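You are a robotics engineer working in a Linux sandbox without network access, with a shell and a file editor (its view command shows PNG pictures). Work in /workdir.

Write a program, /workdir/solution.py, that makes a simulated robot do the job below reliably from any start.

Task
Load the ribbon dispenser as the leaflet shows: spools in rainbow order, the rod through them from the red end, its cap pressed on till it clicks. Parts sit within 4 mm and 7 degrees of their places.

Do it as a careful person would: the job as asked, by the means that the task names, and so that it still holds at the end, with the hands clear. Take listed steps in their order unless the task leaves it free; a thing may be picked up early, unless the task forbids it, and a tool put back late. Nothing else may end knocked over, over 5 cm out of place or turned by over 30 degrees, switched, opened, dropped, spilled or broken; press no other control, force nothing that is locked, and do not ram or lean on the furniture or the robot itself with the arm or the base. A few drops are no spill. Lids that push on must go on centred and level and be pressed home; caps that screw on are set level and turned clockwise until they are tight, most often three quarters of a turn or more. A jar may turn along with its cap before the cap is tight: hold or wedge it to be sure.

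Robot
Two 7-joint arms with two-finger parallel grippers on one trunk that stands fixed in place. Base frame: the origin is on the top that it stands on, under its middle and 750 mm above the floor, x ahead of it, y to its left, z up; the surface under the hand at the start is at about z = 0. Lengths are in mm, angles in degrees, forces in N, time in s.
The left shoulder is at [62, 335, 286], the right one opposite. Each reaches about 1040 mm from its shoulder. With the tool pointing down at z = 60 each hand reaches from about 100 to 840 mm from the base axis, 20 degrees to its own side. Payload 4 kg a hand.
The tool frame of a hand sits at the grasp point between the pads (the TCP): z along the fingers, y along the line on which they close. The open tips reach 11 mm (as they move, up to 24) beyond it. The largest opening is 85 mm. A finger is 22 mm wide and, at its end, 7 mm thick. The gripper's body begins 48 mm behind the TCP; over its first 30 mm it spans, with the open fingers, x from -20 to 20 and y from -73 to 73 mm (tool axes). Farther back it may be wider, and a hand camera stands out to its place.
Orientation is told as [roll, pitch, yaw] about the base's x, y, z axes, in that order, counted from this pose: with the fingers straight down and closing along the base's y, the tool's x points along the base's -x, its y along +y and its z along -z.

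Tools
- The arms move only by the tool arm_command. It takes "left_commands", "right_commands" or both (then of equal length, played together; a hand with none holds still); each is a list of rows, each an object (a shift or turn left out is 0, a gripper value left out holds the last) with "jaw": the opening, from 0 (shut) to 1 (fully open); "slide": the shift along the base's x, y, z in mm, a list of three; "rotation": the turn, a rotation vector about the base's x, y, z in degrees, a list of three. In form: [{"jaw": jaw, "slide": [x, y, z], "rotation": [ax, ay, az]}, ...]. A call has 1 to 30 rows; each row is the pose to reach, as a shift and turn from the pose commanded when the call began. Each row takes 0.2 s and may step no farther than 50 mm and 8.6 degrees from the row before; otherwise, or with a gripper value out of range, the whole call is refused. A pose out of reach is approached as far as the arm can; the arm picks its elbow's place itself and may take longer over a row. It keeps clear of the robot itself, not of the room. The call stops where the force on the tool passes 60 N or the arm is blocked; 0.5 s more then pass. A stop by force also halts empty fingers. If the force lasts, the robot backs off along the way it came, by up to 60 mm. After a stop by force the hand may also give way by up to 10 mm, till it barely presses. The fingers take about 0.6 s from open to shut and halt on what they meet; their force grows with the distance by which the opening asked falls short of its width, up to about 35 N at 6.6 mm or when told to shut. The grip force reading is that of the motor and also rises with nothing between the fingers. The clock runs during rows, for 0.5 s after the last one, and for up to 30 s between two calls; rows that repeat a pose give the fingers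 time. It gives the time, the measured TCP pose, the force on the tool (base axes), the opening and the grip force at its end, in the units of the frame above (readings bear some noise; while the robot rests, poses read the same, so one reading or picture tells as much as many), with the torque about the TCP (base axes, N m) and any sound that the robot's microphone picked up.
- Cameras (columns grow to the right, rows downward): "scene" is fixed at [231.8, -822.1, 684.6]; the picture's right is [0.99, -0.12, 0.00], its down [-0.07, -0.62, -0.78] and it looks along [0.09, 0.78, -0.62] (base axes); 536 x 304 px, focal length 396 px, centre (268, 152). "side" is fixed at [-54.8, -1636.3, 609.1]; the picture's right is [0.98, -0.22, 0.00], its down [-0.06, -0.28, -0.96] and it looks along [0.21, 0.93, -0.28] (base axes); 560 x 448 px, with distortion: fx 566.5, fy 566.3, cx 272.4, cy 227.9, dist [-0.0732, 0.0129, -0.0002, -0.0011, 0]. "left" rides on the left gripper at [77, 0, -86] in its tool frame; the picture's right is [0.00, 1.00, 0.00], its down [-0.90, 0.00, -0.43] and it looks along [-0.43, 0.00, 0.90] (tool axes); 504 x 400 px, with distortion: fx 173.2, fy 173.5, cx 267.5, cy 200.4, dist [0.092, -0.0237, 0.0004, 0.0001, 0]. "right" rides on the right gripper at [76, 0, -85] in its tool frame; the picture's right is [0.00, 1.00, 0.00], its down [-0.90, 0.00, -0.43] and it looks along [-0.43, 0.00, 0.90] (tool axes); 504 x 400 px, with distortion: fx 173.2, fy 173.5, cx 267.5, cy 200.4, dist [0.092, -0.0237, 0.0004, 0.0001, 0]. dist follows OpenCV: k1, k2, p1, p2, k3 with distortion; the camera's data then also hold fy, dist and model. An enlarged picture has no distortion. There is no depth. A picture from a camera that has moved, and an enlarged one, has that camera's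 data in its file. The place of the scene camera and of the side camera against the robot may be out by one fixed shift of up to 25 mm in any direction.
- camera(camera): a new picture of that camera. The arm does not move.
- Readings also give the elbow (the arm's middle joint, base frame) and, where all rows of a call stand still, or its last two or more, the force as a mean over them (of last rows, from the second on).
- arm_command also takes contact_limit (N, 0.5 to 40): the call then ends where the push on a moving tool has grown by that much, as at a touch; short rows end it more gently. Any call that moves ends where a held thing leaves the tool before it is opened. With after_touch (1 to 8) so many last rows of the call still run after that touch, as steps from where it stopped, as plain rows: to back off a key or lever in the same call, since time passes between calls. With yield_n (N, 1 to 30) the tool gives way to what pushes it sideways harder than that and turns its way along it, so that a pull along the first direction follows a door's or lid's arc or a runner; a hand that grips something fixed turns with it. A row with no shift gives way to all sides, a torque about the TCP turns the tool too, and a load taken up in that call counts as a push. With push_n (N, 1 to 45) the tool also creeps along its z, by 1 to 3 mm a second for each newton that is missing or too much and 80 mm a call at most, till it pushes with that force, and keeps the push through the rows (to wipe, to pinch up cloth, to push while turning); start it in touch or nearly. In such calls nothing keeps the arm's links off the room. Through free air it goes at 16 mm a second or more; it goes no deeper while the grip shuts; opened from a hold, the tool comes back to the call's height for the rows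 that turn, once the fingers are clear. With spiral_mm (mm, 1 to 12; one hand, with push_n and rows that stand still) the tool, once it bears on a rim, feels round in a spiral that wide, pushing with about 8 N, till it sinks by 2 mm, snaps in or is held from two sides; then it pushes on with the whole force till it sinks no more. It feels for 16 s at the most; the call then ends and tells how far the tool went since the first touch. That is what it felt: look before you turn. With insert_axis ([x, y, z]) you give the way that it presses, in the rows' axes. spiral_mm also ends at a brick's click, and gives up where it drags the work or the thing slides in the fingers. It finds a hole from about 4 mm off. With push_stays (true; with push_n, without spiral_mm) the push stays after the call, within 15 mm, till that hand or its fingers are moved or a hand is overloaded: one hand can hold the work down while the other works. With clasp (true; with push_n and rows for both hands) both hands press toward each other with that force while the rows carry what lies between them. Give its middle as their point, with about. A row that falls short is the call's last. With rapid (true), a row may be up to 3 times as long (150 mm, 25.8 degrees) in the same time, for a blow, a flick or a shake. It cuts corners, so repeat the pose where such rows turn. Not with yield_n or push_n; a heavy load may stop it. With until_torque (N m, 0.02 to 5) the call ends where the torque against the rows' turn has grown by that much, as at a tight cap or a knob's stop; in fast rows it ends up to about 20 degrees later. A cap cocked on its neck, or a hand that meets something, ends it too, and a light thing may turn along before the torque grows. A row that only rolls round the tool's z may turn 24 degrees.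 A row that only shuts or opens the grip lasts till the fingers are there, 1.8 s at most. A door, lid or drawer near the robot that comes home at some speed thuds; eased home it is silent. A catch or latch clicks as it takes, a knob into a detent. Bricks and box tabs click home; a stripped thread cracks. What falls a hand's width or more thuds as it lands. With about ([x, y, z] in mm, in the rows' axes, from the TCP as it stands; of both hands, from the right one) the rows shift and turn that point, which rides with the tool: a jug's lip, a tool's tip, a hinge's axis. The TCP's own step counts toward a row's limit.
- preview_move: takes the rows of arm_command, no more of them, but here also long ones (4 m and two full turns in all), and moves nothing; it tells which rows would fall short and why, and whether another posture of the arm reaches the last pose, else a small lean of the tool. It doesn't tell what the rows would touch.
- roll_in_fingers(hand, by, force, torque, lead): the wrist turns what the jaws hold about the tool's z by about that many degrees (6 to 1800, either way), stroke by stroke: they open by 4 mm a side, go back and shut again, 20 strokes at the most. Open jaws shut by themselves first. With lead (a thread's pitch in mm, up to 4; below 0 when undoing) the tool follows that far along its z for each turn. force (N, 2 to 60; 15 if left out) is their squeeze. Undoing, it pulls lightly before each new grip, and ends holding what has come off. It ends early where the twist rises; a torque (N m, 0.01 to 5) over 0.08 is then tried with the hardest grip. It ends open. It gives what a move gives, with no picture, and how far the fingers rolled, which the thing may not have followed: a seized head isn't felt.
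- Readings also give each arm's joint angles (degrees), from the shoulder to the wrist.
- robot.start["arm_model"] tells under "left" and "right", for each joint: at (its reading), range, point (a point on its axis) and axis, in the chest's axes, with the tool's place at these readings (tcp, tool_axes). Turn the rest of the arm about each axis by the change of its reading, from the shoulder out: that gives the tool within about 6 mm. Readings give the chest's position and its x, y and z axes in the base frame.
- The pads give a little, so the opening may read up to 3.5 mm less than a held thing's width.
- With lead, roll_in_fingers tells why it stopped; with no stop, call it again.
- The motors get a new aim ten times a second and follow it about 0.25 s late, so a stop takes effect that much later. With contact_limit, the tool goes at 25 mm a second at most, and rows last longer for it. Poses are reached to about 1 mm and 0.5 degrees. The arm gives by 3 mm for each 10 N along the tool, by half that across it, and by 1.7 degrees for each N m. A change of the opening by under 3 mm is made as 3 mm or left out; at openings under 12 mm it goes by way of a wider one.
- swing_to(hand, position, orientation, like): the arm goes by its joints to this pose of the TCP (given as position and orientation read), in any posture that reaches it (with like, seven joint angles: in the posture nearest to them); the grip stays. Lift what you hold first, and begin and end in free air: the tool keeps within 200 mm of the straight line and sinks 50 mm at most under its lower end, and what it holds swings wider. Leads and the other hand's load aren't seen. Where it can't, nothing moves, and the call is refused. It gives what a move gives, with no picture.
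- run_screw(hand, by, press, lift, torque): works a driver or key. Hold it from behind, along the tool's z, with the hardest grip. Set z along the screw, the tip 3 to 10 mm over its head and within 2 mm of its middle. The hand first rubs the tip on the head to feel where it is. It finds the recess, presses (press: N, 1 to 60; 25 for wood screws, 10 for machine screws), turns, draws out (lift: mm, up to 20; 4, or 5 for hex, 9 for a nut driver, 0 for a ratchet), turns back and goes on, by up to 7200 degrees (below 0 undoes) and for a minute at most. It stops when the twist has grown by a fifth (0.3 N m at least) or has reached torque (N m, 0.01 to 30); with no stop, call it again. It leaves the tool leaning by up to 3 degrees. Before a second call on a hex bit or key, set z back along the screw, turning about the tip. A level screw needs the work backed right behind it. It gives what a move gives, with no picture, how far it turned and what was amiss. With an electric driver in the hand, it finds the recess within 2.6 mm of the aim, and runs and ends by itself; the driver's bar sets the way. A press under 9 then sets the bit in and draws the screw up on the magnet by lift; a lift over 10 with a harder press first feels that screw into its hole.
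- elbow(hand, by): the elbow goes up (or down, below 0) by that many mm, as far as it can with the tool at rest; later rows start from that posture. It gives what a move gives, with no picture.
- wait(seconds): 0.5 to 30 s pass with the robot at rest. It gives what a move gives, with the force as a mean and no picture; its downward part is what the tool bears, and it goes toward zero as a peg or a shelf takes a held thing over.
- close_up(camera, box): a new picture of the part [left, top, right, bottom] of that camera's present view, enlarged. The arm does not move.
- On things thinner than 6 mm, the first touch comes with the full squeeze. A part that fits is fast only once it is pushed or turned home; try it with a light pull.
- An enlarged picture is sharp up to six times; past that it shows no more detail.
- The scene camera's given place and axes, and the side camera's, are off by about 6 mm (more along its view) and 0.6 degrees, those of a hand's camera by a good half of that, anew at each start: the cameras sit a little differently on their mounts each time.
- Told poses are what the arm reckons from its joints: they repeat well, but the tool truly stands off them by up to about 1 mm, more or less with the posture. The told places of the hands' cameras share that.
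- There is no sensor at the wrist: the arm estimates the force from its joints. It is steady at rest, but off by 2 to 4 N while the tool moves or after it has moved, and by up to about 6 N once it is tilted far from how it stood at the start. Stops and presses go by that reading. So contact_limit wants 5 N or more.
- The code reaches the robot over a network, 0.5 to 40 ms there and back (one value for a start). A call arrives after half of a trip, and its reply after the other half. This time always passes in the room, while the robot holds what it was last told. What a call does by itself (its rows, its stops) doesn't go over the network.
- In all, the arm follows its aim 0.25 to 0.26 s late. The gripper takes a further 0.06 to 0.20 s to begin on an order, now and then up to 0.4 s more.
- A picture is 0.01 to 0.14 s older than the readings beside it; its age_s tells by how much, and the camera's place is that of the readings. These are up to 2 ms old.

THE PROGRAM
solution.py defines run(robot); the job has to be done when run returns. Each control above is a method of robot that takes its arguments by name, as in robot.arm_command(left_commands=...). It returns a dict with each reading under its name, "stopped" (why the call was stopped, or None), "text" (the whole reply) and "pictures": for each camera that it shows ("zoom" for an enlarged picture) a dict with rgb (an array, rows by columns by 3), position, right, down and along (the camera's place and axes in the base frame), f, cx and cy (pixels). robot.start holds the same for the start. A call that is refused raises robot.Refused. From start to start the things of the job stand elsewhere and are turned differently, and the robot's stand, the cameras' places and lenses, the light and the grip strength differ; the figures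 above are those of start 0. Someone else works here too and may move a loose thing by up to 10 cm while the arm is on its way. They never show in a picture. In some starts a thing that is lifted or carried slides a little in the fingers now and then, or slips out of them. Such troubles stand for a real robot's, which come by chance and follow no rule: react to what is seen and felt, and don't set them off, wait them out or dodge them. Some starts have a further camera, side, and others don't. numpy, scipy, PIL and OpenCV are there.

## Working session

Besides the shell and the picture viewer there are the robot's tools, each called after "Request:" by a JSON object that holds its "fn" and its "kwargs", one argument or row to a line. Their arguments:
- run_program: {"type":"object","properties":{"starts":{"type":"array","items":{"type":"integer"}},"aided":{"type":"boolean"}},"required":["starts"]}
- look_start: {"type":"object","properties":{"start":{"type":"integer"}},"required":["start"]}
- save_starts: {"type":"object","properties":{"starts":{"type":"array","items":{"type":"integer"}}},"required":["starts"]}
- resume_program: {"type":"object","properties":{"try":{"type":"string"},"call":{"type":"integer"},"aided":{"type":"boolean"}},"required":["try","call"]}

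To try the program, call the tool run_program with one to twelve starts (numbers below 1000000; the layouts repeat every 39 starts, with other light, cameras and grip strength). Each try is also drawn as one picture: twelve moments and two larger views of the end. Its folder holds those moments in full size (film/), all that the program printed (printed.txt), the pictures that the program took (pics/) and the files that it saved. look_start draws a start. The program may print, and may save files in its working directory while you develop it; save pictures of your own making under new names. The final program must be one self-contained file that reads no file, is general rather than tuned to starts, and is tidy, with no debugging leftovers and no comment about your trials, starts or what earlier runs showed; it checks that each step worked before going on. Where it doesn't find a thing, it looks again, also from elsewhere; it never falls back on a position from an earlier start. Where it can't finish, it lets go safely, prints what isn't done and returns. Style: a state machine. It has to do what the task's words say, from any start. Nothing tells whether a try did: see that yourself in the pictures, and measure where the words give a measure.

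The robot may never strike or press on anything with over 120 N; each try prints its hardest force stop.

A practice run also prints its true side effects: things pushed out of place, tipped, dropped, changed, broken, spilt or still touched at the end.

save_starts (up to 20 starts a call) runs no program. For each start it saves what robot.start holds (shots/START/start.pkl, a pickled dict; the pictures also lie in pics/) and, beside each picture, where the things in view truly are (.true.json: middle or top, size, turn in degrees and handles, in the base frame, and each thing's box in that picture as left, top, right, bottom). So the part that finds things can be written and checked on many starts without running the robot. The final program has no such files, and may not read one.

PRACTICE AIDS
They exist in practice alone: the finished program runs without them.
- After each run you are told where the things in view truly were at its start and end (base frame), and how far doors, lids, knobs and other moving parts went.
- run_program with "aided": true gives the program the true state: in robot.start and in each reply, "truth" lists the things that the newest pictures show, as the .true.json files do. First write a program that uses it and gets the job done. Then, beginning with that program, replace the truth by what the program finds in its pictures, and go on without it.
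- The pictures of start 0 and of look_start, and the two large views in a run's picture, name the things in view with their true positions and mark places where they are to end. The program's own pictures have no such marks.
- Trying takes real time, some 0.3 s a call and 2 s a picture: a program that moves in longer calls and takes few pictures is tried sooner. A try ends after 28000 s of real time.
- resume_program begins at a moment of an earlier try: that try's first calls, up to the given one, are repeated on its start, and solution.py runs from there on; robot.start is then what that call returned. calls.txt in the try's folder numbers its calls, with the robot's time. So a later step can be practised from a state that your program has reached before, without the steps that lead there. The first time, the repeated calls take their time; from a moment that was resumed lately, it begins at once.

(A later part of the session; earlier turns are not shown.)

Request:
{"fn": "run_program", "kwargs": {
  "starts": [511,512,513,514,515,516,517,518,519,520,521,522],
  "aided": false
}}

```text
start 511: the program ran to its end; ended at 448 s after 253 calls; force stops 0; side effects: none; picture: runs/040_start511/film.png
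truly, at the start (base frame, mm): ribbon dispenser middle [330.0, -141.0, 29.0], turned -79.0 degrees; red spool middle [141.0, -263.0, 11.0], turned 146.0 degrees; orange spool middle [174.0, 128.0, 11.0], turned -24.0 degrees; yellow spool middle [405.0, -421.0, 11.0], turned -84.0 degrees; green spool middle [135.0, -74.0, 11.0], turned 133.0 degrees; teal spool middle [199.0, 34.0, 11.0], turned -62.0 degrees; blue spool middle [325.0, -352.0, 11.0], turned 65.0 degrees; purple spool middle [263.0, 220.0, 11.0], turned 116.0 degrees; pink spool middle [537.0, -378.0, 11.0], turned -70.0 degrees; wooden rod middle [444.0, -119.0, 28.0], turned -169.0 degrees; end cap middle [329.0, -444.0, 13.0], turned -127.0 degrees; leaflet middle [638.0, -81.0, 133.0], turned -79.0 degrees; rod rest middle [440.0, -104.0, 15.0], turned -79.0 degrees
truly, at the end (base frame, mm): ribbon dispenser middle [332.0, -139.0, 29.0], turned -80.0 degrees; red spool middle [315.0, -44.0, 39.0], turned -170.0 degrees; orange spool middle [320.0, -71.0, 39.0], turned 10.0 degrees; yellow spool middle [325.0, -98.0, 39.0], turned 10.0 degrees; green spool middle [330.0, -126.0, 39.0], turned -170.0 degrees; teal spool middle [335.0, -152.0, 39.0], turned 10.0 degrees; blue spool middle [340.0, -179.0, 40.0], turned -170.0 degrees; purple spool middle [344.0, -206.0, 39.0], turned 10.0 degrees; pink spool middle [350.0, -234.0, 39.0], turned 10.0 degrees; wooden rod middle [331.0, -133.0, 39.0], turned -170.0 degrees; end cap middle [357.0, -270.0, 39.0], turned 10.0 degrees; rod rest middle [441.0, -104.0, 15.0], turned -79.0 degrees; leaflet middle [638.0, -81.0, 133.0], turned -79.0 degrees; burner cap middle [287.0, 686.0, 185.0], turned -79.0 degrees
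Done: the spools are in rainbow order, the rod is through them and its cap is on.

start 512: the program ran to its end; ended at 483 s after 272 calls; force stops 0; side effects: none; picture: runs/040_start512/film.png
truly, at the start (base frame, mm): ribbon dispenser middle [326.0, -16.0, 29.0], turned -78.0 degrees; red spool middle [438.0, -282.0, 11.0], turned -170.0 degrees; orange spool middle [366.0, 314.0, 11.0], turned 145.0 degrees; yellow spool middle [177.0, -225.0, 11.0], turned 154.0 degrees; green spool middle [207.0, 112.0, 11.0], turned 152.0 degrees; teal spool middle [390.0, 218.0, 11.0], turned -151.0 degrees; blue spool middle [483.0, -376.0, 11.0], turned -12.0 degrees; purple spool middle [100.0, 133.0, 11.0], turned -17.0 degrees; pink spool middle [260.0, -192.0, 11.0], turned -104.0 degrees; wooden rod middle [439.0, 9.0, 28.0], turned -168.0 degrees; end cap middle [200.0, -95.0, 13.0], turned -27.0 degrees; leaflet middle [632.0, 52.0, 133.0], turned -78.0 degrees; rod rest middle [435.0, 24.0, 15.0], turned -78.0 degrees
truly, at the end (base frame, mm): ribbon dispenser middle [329.0, -14.0, 29.0], turned -79.0 degrees; red spool middle [310.0, 80.0, 39.0], turned -169.0 degrees; orange spool middle [316.0, 53.0, 39.0], turned 11.0 degrees; yellow spool middle [321.0, 26.0, 39.0], turned -169.0 degrees; green spool middle [326.0, -1.0, 39.0], turned -169.0 degrees; teal spool middle [331.0, -28.0, 39.0], turned -169.0 degrees; blue spool middle [337.0, -56.0, 39.0], turned 11.0 degrees; purple spool middle [342.0, -83.0, 39.0], turned -169.0 degrees; pink spool middle [348.0, -110.0, 39.0], turned -169.0 degrees; wooden rod middle [327.0, -9.0, 39.0], turned -169.0 degrees; end cap middle [354.0, -146.0, 39.0], turned -169.0 degrees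; rod rest middle [435.0, 24.0, 15.0], turned -77.0 degrees; leaflet middle [632.0, 52.0, 133.0], turned -78.0 degrees; burner cap middle [287.0, 828.0, 185.0], turned -79.0 degrees
fetch (orange): the fingers closed to 0 mm
Done: the spools are in rainbow order, the rod is through them and its cap is on.

start 513: the program ran to its end; ended at 474 s after 266 calls; force stops 0; side effects: none; picture: runs/040_start513/film.png
truly, at the start (base frame, mm): ribbon dispenser middle [260.0, -70.0, 29.0], turned -79.0 degrees; red spool middle [216.0, -308.0, 11.0], turned -14.0 degrees; orange spool middle [140.0, 66.0, 11.0], turned -151.0 degrees; yellow spool middle [120.0, -212.0, 11.0], turned 106.0 degrees; green spool middle [192.0, 189.0, 11.0], turned -13.0 degrees; teal spool middle [337.0, 223.0, 11.0], turned -136.0 degrees; blue spool middle [158.0, -364.0, 11.0], turned 119.0 degrees; purple spool middle [69.0, 148.0, 11.0], turned 124.0 degrees; pink spool middle [394.0, -328.0, 11.0], turned 80.0 degrees; wooden rod middle [373.0, -48.0, 28.0], turned -169.0 degrees; end cap middle [275.0, -440.0, 13.0], turned 121.0 degrees; flameless candle middle [430.0, -709.0, 32.0], turned -79.0 degrees; corner post middle [385.0, -820.0, 80.0], turned 11.0 degrees; leaflet middle [568.0, -10.0, 133.0], turned -79.0 degrees; rod rest middle [370.0, -33.0, 15.0], turned -79.0 degrees; candle cup middle [332.0, -729.0, 9.0], turned -79.0 degrees
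truly, at the end (base frame, mm): ribbon dispenser middle [258.0, -69.0, 29.0], turned -78.0 degrees; red spool middle [239.0, 25.0, 40.0], turned 12.0 degrees; orange spool middle [244.0, -2.0, 39.0], turned 12.0 degrees; yellow spool middle [250.0, -29.0, 40.0], turned -168.0 degrees; green spool middle [256.0, -56.0, 39.0], turned -168.0 degrees; teal spool middle [261.0, -83.0, 39.0], turned -168.0 degrees; blue spool middle [267.0, -110.0, 39.0], turned -168.0 degrees; purple spool middle [273.0, -137.0, 39.0], turned -168.0 degrees; pink spool middle [279.0, -165.0, 39.0], turned -168.0 degrees; wooden rod middle [257.0, -64.0, 39.0], turned -168.0 degrees; end cap middle [285.0, -201.0, 39.0], turned -168.0 degrees; rod rest middle [370.0, -33.0, 15.0], turned -79.0 degrees; leaflet middle [568.0, -10.0, 133.0], turned -79.0 degrees; flameless candle middle [430.0, -709.0, 32.0], turned -79.0 degrees; candle cup middle [332.0, -729.0, 9.0], turned -79.0 degrees; corner post middle [385.0, -820.0, 80.0], turned 11.0 degrees
Done: the spools are in rainbow order, the rod is through them and its cap is on.

start 514: the program ran to its end; ended at 465 s after 274 calls; force stops 0; side effects: none; picture: runs/040_start514/film.png
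truly, at the start (base frame, mm): ribbon dispenser middle [330.0, -141.0, 29.0], turned -79.0 degrees; red spool middle [191.0, -222.0, 11.0], turned -14.0 degrees; orange spool middle [48.0, 183.0, 11.0], turned -35.0 degrees; yellow spool middle [187.0, -457.0, 11.0], turned -34.0 degrees; green spool middle [175.0, -14.0, 11.0], turned -150.0 degrees; teal spool middle [328.0, 138.0, 11.0], turned -41.0 degrees; blue spool middle [400.0, -444.0, 11.0], turned 176.0 degrees; purple spool middle [400.0, 84.0, 11.0], turned 131.0 degrees; pink spool middle [588.0, -406.0, 11.0], turned 86.0 degrees; wooden rod middle [444.0, -119.0, 28.0], turned -169.0 degrees; end cap middle [293.0, -435.0, 13.0], turned -168.0 degrees; rod rest middle [440.0, -104.0, 15.0], turned -79.0 degrees; flameless candle middle [501.0, -780.0, 32.0], turned -79.0 degrees; leaflet middle [638.0, -81.0, 133.0], turned -79.0 degrees; candle cup middle [403.0, -799.0, 9.0], turned -79.0 degrees; corner post middle [456.0, -891.0, 80.0], turned 11.0 degrees
truly, at the end (base frame, mm): ribbon dispenser middle [331.0, -140.0, 29.0], turned -79.0 degrees; red spool middle [312.0, -45.0, 39.0], turned 11.0 degrees; orange spool middle [317.0, -72.0, 39.0], turned 11.0 degrees; yellow spool middle [322.0, -99.0, 39.0], turned 11.0 degrees; green spool middle [328.0, -127.0, 40.0], turned 11.0 degrees; teal spool middle [333.0, -153.0, 40.0], turned -169.0 degrees; blue spool middle [339.0, -181.0, 39.0], turned -169.0 degrees; purple spool middle [344.0, -207.0, 39.0], turned 11.0 degrees; pink spool middle [350.0, -235.0, 39.0], turned -169.0 degrees; wooden rod middle [329.0, -135.0, 39.0], turned -169.0 degrees; end cap middle [356.0, -272.0, 39.0], turned -169.0 degrees; rod rest middle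 [440.0, -104.0, 15.0], turned -79.0 degrees; leaflet middle [638.0, -81.0, 133.0], turned -79.0 degrees; burner cap middle [287.0, 686.0, 185.0], turned -79.0 degrees
Done: the spools are in rainbow order, the rod is through them and its cap is on.

start 515: the program ran to its end; ended at 447 s after 257 calls; force stops 0; side effects: none; picture: runs/040_start515/film.png
truly, at the start (base frame, mm): ribbon dispenser middle [326.0, -54.0, 29.0], turned -77.0 degrees; red spool middle [230.0, -165.0, 11.0], turned -113.0 degrees; orange spool middle [452.0, 310.0, 11.0], turned -33.0 degrees; yellow spool middle [438.0, -311.0, 11.0], turned 54.0 degrees; green spool middle [117.0, -8.0, 11.0], turned 26.0 degrees; teal spool middle [364.0, 172.0, 11.0], turned 31.0 degrees; blue spool middle [309.0, -246.0, 11.0], turned 145.0 degrees; purple spool middle [70.0, 177.0, 11.0], turned -3.0 degrees; pink spool middle [188.0, -425.0, 11.0], turned 155.0 degrees; wooden rod middle [438.0, -28.0, 28.0], turned -167.0 degrees; end cap middle [300.0, -330.0, 13.0], turned -170.0 degrees; leaflet middle [631.0, 17.0, 133.0], turned -77.0 degrees; rod rest middle [434.0, -14.0, 15.0], turned -77.0 degrees; flameless candle middle [500.0, -710.0, 32.0], turned -79.0 degrees; candle cup middle [402.0, -729.0, 9.0], turned -79.0 degrees; corner post middle [456.0, -820.0, 80.0], turned 11.0 degrees
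truly, at the end (base frame, mm): ribbon dispenser middle [326.0, -53.0, 29.0], turned -77.0 degrees; red spool middle [303.0, 41.0, 39.0], turned 13.0 degrees; orange spool middle [310.0, 14.0, 39.0], turned -167.0 degrees; yellow spool middle [316.0, -13.0, 39.0], turned 13.0 degrees; green spool middle [323.0, -40.0, 39.0], turned -167.0 degrees; teal spool middle [329.0, -67.0, 39.0], turned 13.0 degrees; blue spool middle [335.0, -94.0, 39.0], turned 13.0 degrees; purple spool middle [342.0, -121.0, 39.0], turned -167.0 degrees; pink spool middle [348.0, -148.0, 39.0], turned 13.0 degrees; wooden rod middle [324.0, -48.0, 39.0], turned -167.0 degrees; end cap middle [356.0, -183.0, 39.0], turned -167.0 degrees; rod rest middle [434.0, -13.0, 15.0], turned -77.0 degrees; leaflet middle [631.0, 17.0, 133.0], turned -77.0 degrees; flameless candle middle [500.0, -710.0, 32.0], turned -79.0 degrees; candle cup middle [402.0, -729.0, 9.0], turned -79.0 degrees; corner post middle [456.0, -820.0, 80.0], turned 11.0 degrees
Done: the spools are in rainbow order, the rod is through them and its cap is on.

start 516: the program ran to its end; ended at 573 s after 312 calls; force stops 0; side effects: none; picture: runs/040_start516/film.png
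truly, at the start (base frame, mm): ribbon dispenser middle [169.0, -33.0, 29.0], turned -131.0 degrees; red spool middle [280.0, -191.0, 11.0], turned 178.0 degrees; orange spool middle [259.0, 202.0, 11.0], turned 110.0 degrees; yellow spool middle [226.0, -275.0, 11.0], turned 152.0 degrees; green spool middle [443.0, 263.0, 11.0], turned 172.0 degrees; teal spool middle [324.0, 305.0, 11.0], turned -6.0 degrees; blue spool middle [532.0, -276.0, 11.0], turned 87.0 degrees; purple spool middle [308.0, 89.0, 11.0], turned 180.0 degrees; pink spool middle [445.0, -309.0, 11.0], turned -22.0 degrees; wooden rod middle [431.0, -70.0, 28.0], turned -164.0 degrees; end cap middle [392.0, -270.0, 13.0], turned -128.0 degrees; leaflet middle [621.0, -17.0, 133.0], turned -74.0 degrees; rod rest middle [426.0, -56.0, 15.0], turned -74.0 degrees; flameless candle middle [501.0, -709.0, 32.0], turned -79.0 degrees
truly, at the end (base frame, mm): ribbon dispenser middle [169.0, -34.0, 29.0], turned -131.0 degrees; red spool middle [232.0, 38.0, 39.0], turned 139.0 degrees; orange spool middle [214.0, 18.0, 39.0], turned -41.0 degrees; yellow spool middle [196.0, -3.0, 39.0], turned 139.0 degrees; green spool middle [178.0, -24.0, 40.0], turned -41.0 degrees; teal spool middle [160.0, -45.0, 39.0], turned -41.0 degrees; blue spool middle [142.0, -66.0, 39.0], turned -41.0 degrees; purple spool middle [124.0, -86.0, 39.0], turned 139.0 degrees; pink spool middle [106.0, -107.0, 39.0], turned -41.0 degrees; wooden rod middle [173.0, -30.0, 39.0], turned -41.0 degrees; end cap middle [81.0, -135.0, 39.0], turned -41.0 degrees; rod rest middle [426.0, -56.0, 15.0], turned -74.0 degrees; flameless candle middle [501.0, -709.0, 32.0], turned -79.0 degrees; candle cup middle [403.0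, -729.0, 9.0], turned -79.0 degrees; corner post middle [397.0, -831.0, 80.0], turned -79.0 degrees
seat (pink): stopped (right hand): the held thing left the tool; the commanded pose is now the measured one
fetch (cap): the fingers closed to 0 mm
Done: the spools are in rainbow order, the rod is through them and its cap is on.

start 517: the program ran to its end; ended at 461 s after 261 calls; force stops 0; side effects: none; picture: runs/040_start517/film.png
truly, at the start (base frame, mm): ribbon dispenser middle [306.0, -165.0, 29.0], turned -67.0 degrees; red spool middle [370.0, -476.0, 11.0], turned 138.0 degrees; orange spool middle [370.0, 157.0, 11.0], turned -79.0 degrees; yellow spool middle [399.0, -330.0, 11.0], turned 142.0 degrees; green spool middle [163.0, 52.0, 11.0], turned 10.0 degrees; teal spool middle [331.0, 249.0, 11.0], turned 67.0 degrees; blue spool middle [192.0, -401.0, 11.0], turned -149.0 degrees; purple spool middle [168.0, 167.0, 11.0], turned 170.0 degrees; pink spool middle [519.0, -280.0, 11.0], turned -110.0 degrees; wooden rod middle [413.0, -120.0, 28.0], turned -157.0 degrees; end cap middle [475.0, -446.0, 13.0], turned -170.0 degrees; leaflet middle [595.0, -43.0, 133.0], turned -67.0 degrees; rod rest middle [406.0, -107.0, 15.0], turned -67.0 degrees; candle cup middle [403.0, -729.0, 9.0], turned -79.0 degrees; flameless candle middle [501.0, -709.0, 32.0], turned -79.0 degrees; corner post middle [397.0, -831.0, 80.0], turned -79.0 degrees
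truly, at the end (base frame, mm): ribbon dispenser middle [310.0, -163.0, 29.0], turned -69.0 degrees; red spool middle [276.0, -73.0, 39.0], turned -159.0 degrees; orange spool middle [286.0, -99.0, 39.0], turned -159.0 degrees; yellow spool middle [296.0, -125.0, 40.0], turned -159.0 degrees; green spool middle [306.0, -150.0, 39.0], turned -159.0 degrees; teal spool middle [315.0, -176.0, 40.0], turned -159.0 degrees; blue spool middle [325.0, -202.0, 40.0], turned 21.0 degrees; purple spool middle [335.0, -228.0, 39.0], turned 21.0 degrees; pink spool middle [345.0, -254.0, 39.0], turned -159.0 degrees; wooden rod middle [308.0, -158.0, 39.0], turned -159.0 degrees; end cap middle [357.0, -288.0, 39.0], turned 21.0 degrees; rod rest middle [407.0, -106.0, 15.0], turned -68.0 degrees; leaflet middle [595.0, -43.0, 133.0], turned -67.0 degrees
Done: the spools are in rainbow order, the rod is through them and its cap is on.

start 518: the program ran to its end; ended at 487 s after 271 calls; force stops 0; side effects: none; picture: runs/040_start518/film.png
truly, at the start (base frame, mm): ribbon dispenser middle [228.0, -99.0, 29.0], turned 126.0 degrees; red spool middle [406.0, -213.0, 11.0], turned 127.0 degrees; orange spool middle [267.0, 194.0, 11.0], turned 149.0 degrees; yellow spool middle [321.0, -346.0, 11.0], turned 34.0 degrees; green spool middle [319.0, 278.0, 11.0], turned 90.0 degrees; teal spool middle [390.0, 163.0, 11.0], turned -36.0 degrees; blue spool middle [166.0, -255.0, 11.0], turned 14.0 degrees; purple spool middle [92.0, 85.0, 11.0], turned -147.0 degrees; pink spool middle [479.0, -402.0, 11.0], turned -48.0 degrees; wooden rod middle [444.0, -48.0, 28.0], turned -169.0 degrees; end cap middle [584.0, -298.0, 13.0], turned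 16.0 degrees; leaflet middle [638.0, -10.0, 133.0], turned -79.0 degrees; rod rest middle [440.0, -34.0, 15.0], turned -79.0 degrees; flameless candle middle [500.0, -710.0, 32.0], turned -79.0 degrees; candle cup middle [402.0, -729.0, 9.0], turned -79.0 degrees; corner post middle [456.0, -820.0, 80.0], turned 11.0 degrees
truly, at the end (base frame, mm): ribbon dispenser middle [328.0, -99.0, 29.0], turned 96.0 degrees; red spool middle [339.0, -195.0, 39.0], turned -174.0 degrees; orange spool middle [336.0, -168.0, 39.0], turned -174.0 degrees; yellow spool middle [333.0, -140.0, 39.0], turned 6.0 degrees; green spool middle [330.0, -113.0, 39.0], turned -174.0 degrees; teal spool middle [327.0, -85.0, 39.0], turned 6.0 degrees; blue spool middle [324.0, -58.0, 40.0], turned 6.0 degrees; purple spool middle [321.0, -30.0, 39.0], turned -174.0 degrees; pink spool middle [318.0, -2.0, 39.0], turned 6.0 degrees; wooden rod middle [329.0, -104.0, 39.0], turned -174.0 degrees; end cap middle [314.0, 34.0, 39.0], turned -174.0 degrees; rod rest middle [440.0, -34.0, 15.0], turned -79.0 degrees; leaflet middle [638.0, -10.0, 133.0], turned -79.0 degrees
Done: the spools are in rainbow order, the rod is through them and its cap is on.

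start 519: the program ran to its end; ended at 467 s after 282 calls; force stops 0; side effects: none; picture: runs/040_start519/film.png
truly, at the start (base frame, mm): ribbon dispenser middle [134.0, -177.0, 29.0], turned 160.0 degrees; red spool middle [311.0, -251.0, 11.0], turned -19.0 degrees; orange spool middle [326.0, 138.0, 11.0], turned 59.0 degrees; yellow spool middle [459.0, -368.0, 11.0], turned -98.0 degrees; green spool middle [122.0, 55.0, 11.0], turned -46.0 degrees; teal spool middle [281.0, -25.0, 11.0], turned -47.0 degrees; blue spool middle [175.0, -377.0, 11.0], turned 129.0 degrees; purple spool middle [309.0, 278.0, 11.0], turned 57.0 degrees; pink spool middle [547.0, -418.0, 11.0], turned -67.0 degrees; wooden rod middle [444.0, -119.0, 28.0], turned -169.0 degrees; end cap middle [342.0, -311.0, 13.0], turned 45.0 degrees; rod rest middle [440.0, -104.0, 15.0], turned -79.0 degrees; flameless candle middle [500.0, -780.0, 32.0], turned -79.0 degrees; leaflet middle [638.0, -81.0, 133.0], turned -79.0 degrees; candle cup middle [402.0, -799.0, 9.0], turned -79.0 degrees; corner post middle [456.0, -891.0, 80.0], turned 11.0 degrees
truly, at the end (base frame, mm): ribbon dispenser middle [149.0, -99.0, 29.0], turned -141.0 degrees; red spool middle [223.0, -38.0, 39.0], turned -51.0 degrees; orange spool middle [202.0, -55.0, 39.0], turned 129.0 degrees; yellow spool middle [181.0, -72.0, 40.0], turned 129.0 degrees; green spool middle [160.0, -90.0, 39.0], turned -51.0 degrees; teal spool middle [138.0, -108.0, 39.0], turned -51.0 degrees; blue spool middle [117.0, -125.0, 39.0], turned -51.0 degrees; purple spool middle [95.0, -143.0, 39.0], turned 129.0 degrees; pink spool middle [73.0, -161.0, 39.0], turned -51.0 degrees; wooden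 rod middle [153.0, -95.0, 39.0], turned 129.0 degrees; end cap middle [45.0, -184.0, 39.0], turned 129.0 degrees; rod rest middle [440.0, -104.0, 15.0], turned -79.0 degrees; flameless candle middle [500.0, -780.0, 32.0], turned -79.0 degrees
seat (purple): stopped (left hand): the held thing left the tool; the commanded pose is now the measured one
Done: the spools are in rainbow order, the rod is through them and its cap is on.

start 520: the program ran to its end; ended at 482 s after 275 calls; force stops 0; side effects: none; picture: runs/040_start520/film.png
truly, at the start (base frame, mm): ribbon dispenser middle [330.0, -70.0, 29.0], turned -79.0 degrees; red spool middle [193.0, -214.0, 11.0], turned 96.0 degrees; orange spool middle [404.0, 192.0, 11.0], turned 98.0 degrees; yellow spool middle [392.0, -281.0, 11.0], turned 31.0 degrees; green spool middle [356.0, 278.0, 11.0], turned -143.0 degrees; teal spool middle [206.0, 119.0, 11.0], turned -17.0 degrees; blue spool middle [171.0, -115.0, 11.0], turned 143.0 degrees; purple spool middle [292.0, 216.0, 11.0], turned -70.0 degrees; pink spool middle [232.0, -345.0, 11.0], turned 131.0 degrees; wooden rod middle [444.0, -48.0, 28.0], turned -169.0 degrees; end cap middle [506.0, -247.0, 13.0], turned -164.0 degrees; leaflet middle [638.0, -10.0, 133.0], turned -79.0 degrees; rod rest middle [440.0, -33.0, 15.0], turned -79.0 degrees
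truly, at the end (base frame, mm): ribbon dispenser middle [328.0, -70.0, 29.0], turned -78.0 degrees; red spool middle [308.0, 23.0, 39.0], turned -168.0 degrees; orange spool middle [314.0, -4.0, 40.0], turned 12.0 degrees; yellow spool middle [320.0, -31.0, 39.0], turned -168.0 degrees; green spool middle [325.0, -58.0, 39.0], turned -168.0 degrees; teal spool middle [331.0, -85.0, 39.0], turned 12.0 degrees; blue spool middle [337.0, -111.0, 39.0], turned -168.0 degrees; purple spool middle [343.0, -137.0, 39.0], turned -168.0 degrees; pink spool middle [349.0, -165.0, 39.0], turned 12.0 degrees; wooden rod middle [327.0, -65.0, 39.0], turned -168.0 degrees; end cap middle [356.0, -202.0, 39.0], turned -168.0 degrees; rod rest middle [440.0, -33.0, 15.0], turned -79.0 degrees; leaflet middle [638.0, -10.0, 133.0], turned -79.0 degrees
Done: the spools are in rainbow order, the rod is through them and its cap is on.

start 521: the program ran to its end; ended at 455 s after 263 calls; force stops 0; side effects: none; picture: runs/040_start521/film.png
truly, at the start (base frame, mm): ribbon dispenser middle [324.0, -143.0, 29.0], turned -80.0 degrees; red spool middle [527.0, -380.0, 11.0], turned -121.0 degrees; orange spool middle [186.0, 178.0, 11.0], turned 26.0 degrees; yellow spool middle [324.0, -434.0, 11.0], turned 100.0 degrees; green spool middle [363.0, 256.0, 11.0], turned 170.0 degrees; teal spool middle [399.0, 146.0, 11.0], turned -94.0 degrees; blue spool middle [179.0, -277.0, 11.0], turned -86.0 degrees; purple spool middle [335.0, 77.0, 11.0], turned 97.0 degrees; pink spool middle [264.0, -530.0, 11.0], turned 43.0 degrees; wooden rod middle [438.0, -122.0, 28.0], turned -170.0 degrees; end cap middle [452.0, -483.0, 13.0], turned -173.0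 degrees; rod rest middle [435.0, -107.0, 15.0], turned -80.0 degrees; leaflet middle [633.0, -86.0, 133.0], turned -80.0 degrees; flameless candle middle [500.0, -780.0, 32.0], turned -79.0 degrees; candle cup middle [402.0, -799.0, 9.0], turned -79.0 degrees
truly, at the end (base frame, mm): ribbon dispenser middle [326.0, -141.0, 29.0], turned -81.0 degrees; red spool middle [310.0, -46.0, 39.0], turned -171.0 degrees; orange spool middle [315.0, -73.0, 39.0], turned 9.0 degrees; yellow spool middle [319.0, -100.0, 39.0], turned -171.0 degrees; green spool middle [324.0, -128.0, 39.0], turned 9.0 degrees; teal spool middle [328.0, -155.0, 39.0], turned -171.0 degrees; blue spool middle [333.0, -183.0, 39.0], turned 9.0 degrees; purple spool middle [337.0, -210.0, 40.0], turned 9.0 degrees; pink spool middle [342.0, -237.0, 39.0], turned -171.0 degrees; wooden rod middle [325.0, -136.0, 39.0], turned -171.0 degrees; end cap middle [348.0, -273.0, 39.0], turned -171.0 degrees; rod rest middle [435.0, -107.0, 15.0], turned -80.0 degrees; leaflet middle [633.0, -86.0, 133.0], turned -80.0 degrees; burner cap middle [288.0, 686.0, 185.0], turned -79.0 degrees
Done: the spools are in rainbow order, the rod is through them and its cap is on.

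start 522: the program ran to its end; ended at 569 s after 309 calls; force stops 0; side effects: none; picture: runs/040_start522/film.png
truly, at the start (base frame, mm): ribbon dispenser middle [126.0, -142.0, 29.0], turned -66.0 degrees; red spool middle [460.0, -415.0, 11.0], turned 56.0 degrees; orange spool middle [381.0, 186.0, 11.0], turned -167.0 degrees; yellow spool middle [358.0, -400.0, 11.0], turned -45.0 degrees; green spool middle [197.0, 41.0, 11.0], turned 176.0 degrees; teal spool middle [367.0, 65.0, 11.0], turned -51.0 degrees; blue spool middle [367.0, -242.0, 11.0], turned -41.0 degrees; purple spool middle [87.0, 171.0, 11.0], turned 178.0 degrees; pink spool middle [589.0, -441.0, 11.0], turned -58.0 degrees; wooden rod middle [444.0, -119.0, 28.0], turned -169.0 degrees; end cap middle [204.0, -319.0, 13.0], turned 72.0 degrees; leaflet middle [638.0, -81.0, 133.0], turned -79.0 degrees; rod rest middle [440.0, -104.0, 15.0], turned -79.0 degrees; flameless candle middle [500.0, -780.0, 32.0], turned -79.0 degrees; candle cup middle [402.0, -799.0, 9.0], turned -79.0 degrees; corner post middle [456.0, -891.0, 80.0], turned 11.0 degrees
truly, at the end (base frame, mm): ribbon dispenser middle [149.0, -96.0, 29.0], turned -140.0 degrees; red spool middle [222.0, -35.0, 39.0], turned -50.0 degrees; orange spool middle [201.0, -53.0, 39.0], turned -50.0 degrees; yellow spool middle [180.0, -70.0, 39.0], turned -50.0 degrees; green spool middle [159.0, -88.0, 39.0], turned 130.0 degrees; teal spool middle [138.0, -106.0, 39.0], turned -50.0 degrees; blue spool middle [117.0, -123.0, 39.0], turned -50.0 degrees; purple spool middle [96.0, -141.0, 39.0], turned 130.0 degrees; pink spool middle [75.0, -158.0, 39.0], turned -50.0 degrees; wooden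 rod middle [153.0, -93.0, 39.0], turned 130.0 degrees; end cap middle [46.0, -183.0, 39.0], turned 130.0 degrees; rod rest middle [440.0, -104.0, 15.0], turned -79.0 degrees; flameless candle middle [500.0, -780.0, 32.0], turned -79.0 degrees
Done: the spools are in rainbow order, the rod is through them and its cap is on.
```

```bash
cd /workdir && cat > tmp/m040.py <<'EOF'
import numpy as np
E = {
511:((332,-139,-80),[(315,-44,39,-170),(320,-71,39,10),(325,-98,39,10),(330,-126,39,-170),(335,-152,39,10),(340,-179,40,-170),(344,-206,39,10),(350,-234,39,10),(331,-133,39,-170),(357,-270,39,10)]),
512:((329,-14,-79),[(310,80,39,-169),(316,53,39,11),(321,26,39,-169),(326,-1,39,-169),(331,-28,39,-169),(337,-56,39,11),(342,-83,39,-169),(348,-110,39,-169),(327,-9,39,-169),(354,-146,39,-169)]),
513:((258,-69,-78),[(239,25,40,12),(244,-2,39,12),(250,-29,40,-168),(256,-56,39,-168),(261,-83,39,-168),(267,-110,39,-168),(273,-137,39,-168),(279,-165,39,-168),(257,-64,39,-168),(285,-201,39,-168)]),
514:((331,-140,-79),[(312,-45,39,11),(317,-72,39,11),(322,-99,39,11),(328,-127,40,11),(333,-153,40,-169),(339,-181,39,-169),(344,-207,39,11),(350,-235,39,-169),(329,-135,39,-169),(356,-272,39,-169)]),
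515:((326,-53,-77),[(303,41,39,13),(310,14,39,-167),(316,-13,39,13),(323,-40,39,-167),(329,-67,39,13),(335,-94,39,13),(342,-121,39,-167),(348,-148,39,13),(324,-48,39,-167),(356,-183,39,-167)]),
516:((169,-34,-131),[(232,38,39,139),(214,18,39,-41),(196,-3,39,139),(178,-24,40,-41),(160,-45,39,-41),(142,-66,39,-41),(124,-86,39,139),(106,-107,39,-41),(173,-30,39,-41),(81,-135,39,-41)]),
517:((310,-163,-69),[(276,-73,39,-159),(286,-99,39,-159),(296,-125,40,-159),(306,-150,39,-159),(315,-176,40,-159),(325,-202,40,21),(335,-228,39,21),(345,-254,39,-159),(308,-158,39,-159),(357,-288,39,21)]),
518:((328,-99,96),[(339,-195,39,-174),(336,-168,39,-174),(333,-140,39,6),(330,-113,39,-174),(327,-85,39,6),(324,-58,40,6),(321,-30,39,-174),(318,-2,39,6),(329,-104,39,-174),(314,34,39,-174)]),
519:((149,-99,-141),[(223,-38,39,-51),(202,-55,39,129),(181,-72,40,129),(160,-90,39,-51),(138,-108,39,-51),(117,-125,39,-51),(95,-143,39,129),(73,-161,39,-51),(153,-95,39,129),(45,-184,39,129)]),
520:((328,-70,-78),[(308,23,39,-168),(314,-4,40,12),(320,-31,39,-168),(325,-58,39,-168),(331,-85,39,12),(337,-111,39,-168),(343,-137,39,-168),(349,-165,39,12),(327,-65,39,-168),(356,-202,39,-168)]),
521:((326,-141,-81),[(310,-46,39,-171),(315,-73,39,9),(319,-100,39,-171),(324,-128,39,9),(328,-155,39,-171),(333,-183,39,9),(337,-210,40,9),(342,-237,39,-171),(325,-136,39,-171),(348,-273,39,-171)]),
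522:((149,-96,-140),[(222,-35,39,-50),(201,-53,39,-50),(180,-70,39,-50),(159,-88,39,130),(138,-106,39,-50),(117,-123,39,-50),(96,-141,39,130),(75,-158,39,-50),(153,-93,39,130),(46,-183,39,130)]),
}
rows=[]
for s,((x,y,t),P) in E.items():
    u=np.array([np.cos(np.radians(t)),np.sin(np.radians(t))]); v=np.array([-u[1],u[0]])
    P=np.array(P,float); d=P[:,:2]-[x,y]
    al=d@u; ac=d@v; ang=((P[:,3]-t-90)+90)%180-90
    slots=(np.arange(8)-3.5)*27.6
    print(s,'along',np.round(al,1),'| slot err %.1f across %.1f ang %.0f cap-rod %.1f'%(abs(al[:8]-slots).max(),abs(ac).max(),abs(ang).max(),al[9]-al[8]))
    rows.append(al)
print(np.round(np.mean(rows,0),1))
EOF
python3 tmp/m040.py; for s in 512 516 519; do echo == $s; cat runs/040_start$s/printed.txt; done; for s in $(seq 511 522); do echo -n "$s: "; grep -ciE "click|snap" runs/040_start$s/calls.txt; done; tail -15 runs/040_start516/calls.txt | cut -c1-220
```

```text
511 along [-96.5 -69.1 -41.6 -13.1  13.3  40.8  68.1  96.7  -6.1 133.4] | slot err 0.9 across 1.9 ang 0 cap-rod 139.4
512 along [-95.9 -68.2 -40.8 -13.3  14.1  42.8  70.2  97.9  -5.3 134.3] | slot err 1.4 across 1.0 ang 0 cap-rod 139.6
513 along [-95.9 -68.4 -40.8 -13.1  14.3  42.   69.6  98.3  -5.1 134.7] | slot err 1.7 across 1.0 ang 0 cap-rod 139.8
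514 along [-96.9 -69.4 -42.  -13.3  13.1  41.8  68.2  96.9  -5.3 134.3] | slot err 0.8 across 1.0 ang 0 cap-rod 139.6
515 along [-96.8 -68.9 -41.2 -13.3  14.3  42.   69.9  97.5  -5.3 133.4] | slot err 0.9 across 1.3 ang 0 cap-rod 138.7
516 along [-95.7 -68.8 -41.1 -13.5  14.2  41.9  68.8  96.4  -5.6 134. ] | slot err 0.9 across 0.6 ang 0 cap-rod 139.6
517 along [-96.2 -68.3 -40.5 -13.6  13.9  41.8  69.6  97.5  -5.4 133.5] | slot err 0.9 across 0.9 ang 0 cap-rod 138.9
518 along [-96.6 -69.5 -41.3 -14.1  14.   41.2  69.4  97.5  -5.1 133.7] | slot err 0.9 across 0.9 ang 0 cap-rod 138.8
519 along [-95.9 -68.9 -41.9 -14.2  14.2  41.2  69.7  98.1  -5.6 134.3] | slot err 1.5 across 0.8 ang 0 cap-rod 139.9
520 along [-95.1 -67.5 -39.8 -12.4  15.3  42.   68.7  97.3  -5.1 134.9] | slot err 1.6 across 0.8 ang 0 cap-rod 140.0
521 along [-96.3 -68.9 -41.6 -13.2  14.1  42.6  69.9  97.3  -5.1 133.8] | slot err 1.2 across 1.1 ang 0 cap-rod 138.9
522 along [-95.1 -67.5 -40.5 -12.8  14.9  41.9  69.5  96.5  -5.  134.8] | slot err 1.5 across 0.6 ang 0 cap-rod 139.8
[-96.1 -68.6 -41.1 -13.3  14.2  41.8  69.3  97.3  -5.3 134.1]
== 512
fetch (orange): the fingers closed to 0 mm
Done: the spools are in rainbow order, the rod is through them and its cap is on.
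== 516
seat (pink): stopped (right hand): the held thing left the tool; the commanded pose is now the measured one
fetch (cap): the fingers closed to 0 mm
Done: the spools are in rainbow order, the rod is through them and its cap is on.
== 519
seat (purple): stopped (left hand): the held thing left the tool; the commanded pose is now the measured one
Done: the spools are in rainbow order, the rod is through them and its cap is on.
511: 0
512: 0
513: 0
514: 0
515: 0
516: 0
517: 0
518: 0
519: 0
520: 0
521: 0
522: 0
296 550.1 s arm_command
297 551.1 s arm_command
298 552.4 s arm_command
299 553.4 s arm_command
300 554.5 s arm_command
301 555.9 s arm_command
302 556.8 s arm_command
303 557.9 s arm_command
304 561.0 s swing_to
305 563.9 s swing_to
306 567.4 s swing_to
307 569.8 s swing_to
308 569.8 s camera
309 573.2 s swing_to
310 573.2 s camera
```

View /workdir/runs/040_start516/film.png

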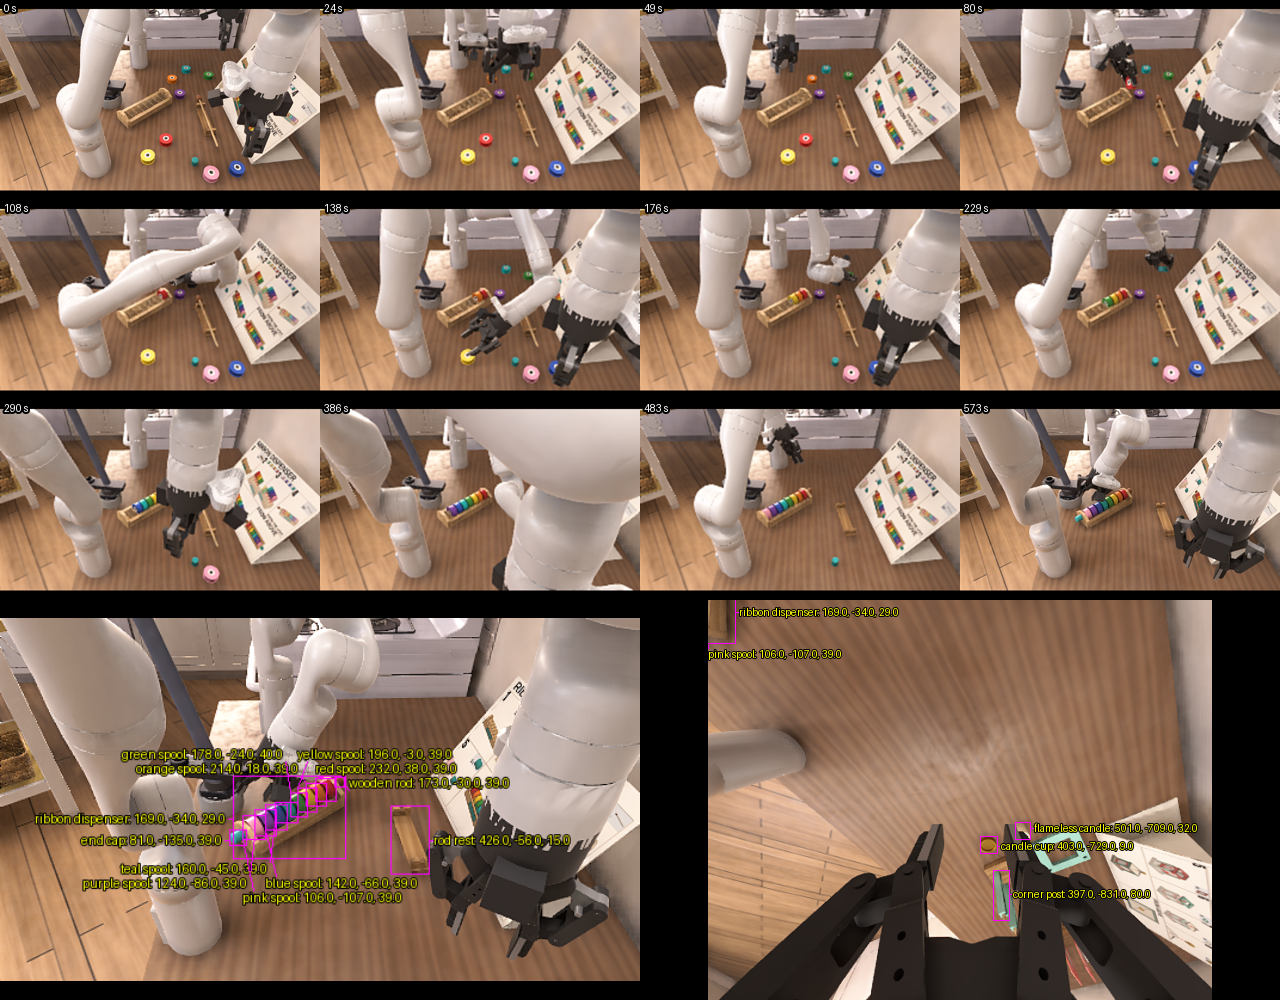

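View /workdir/runs/040_start519/film.png

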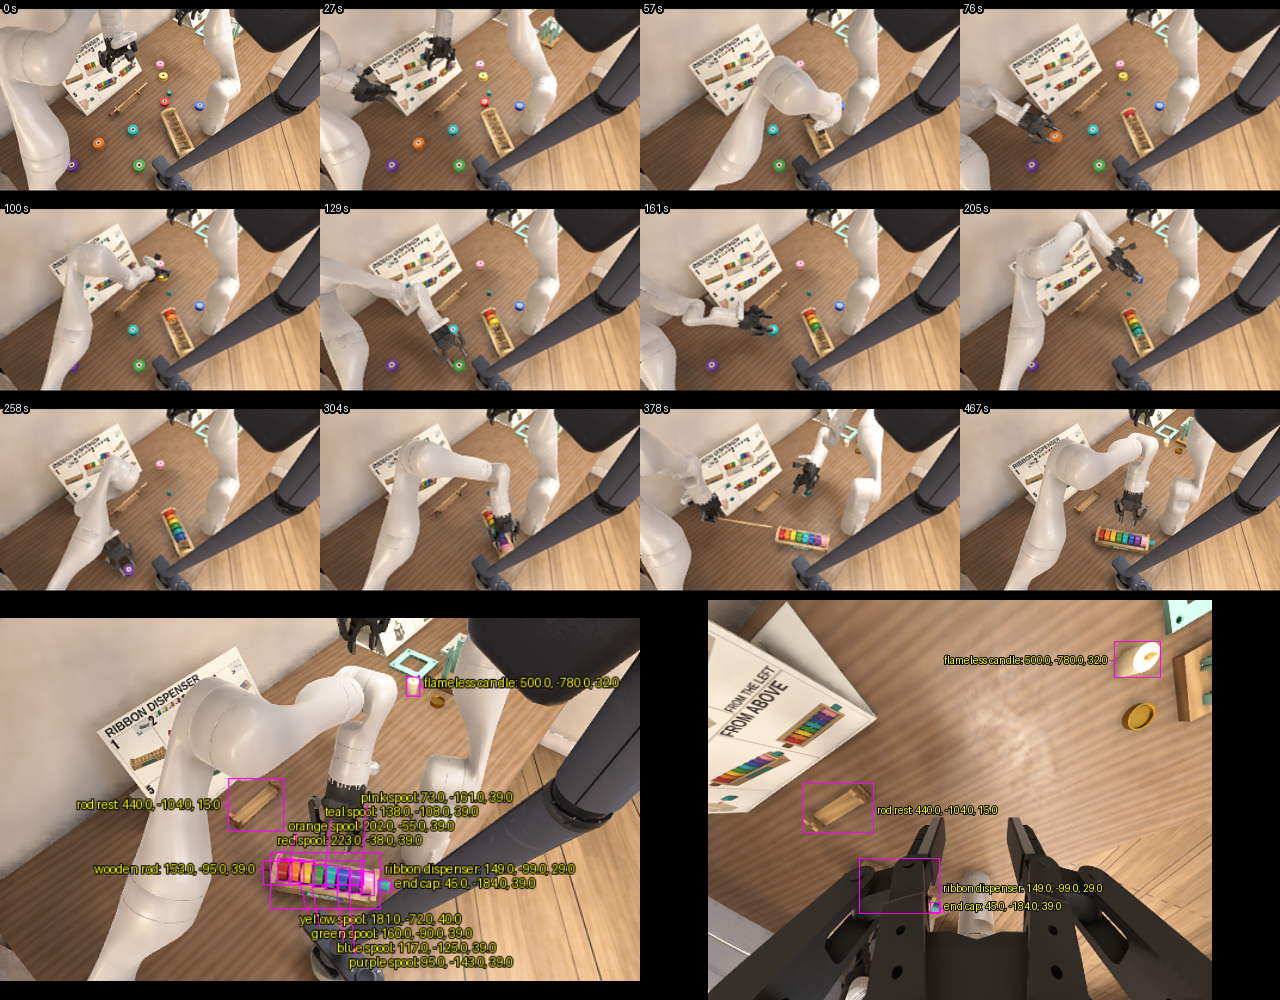

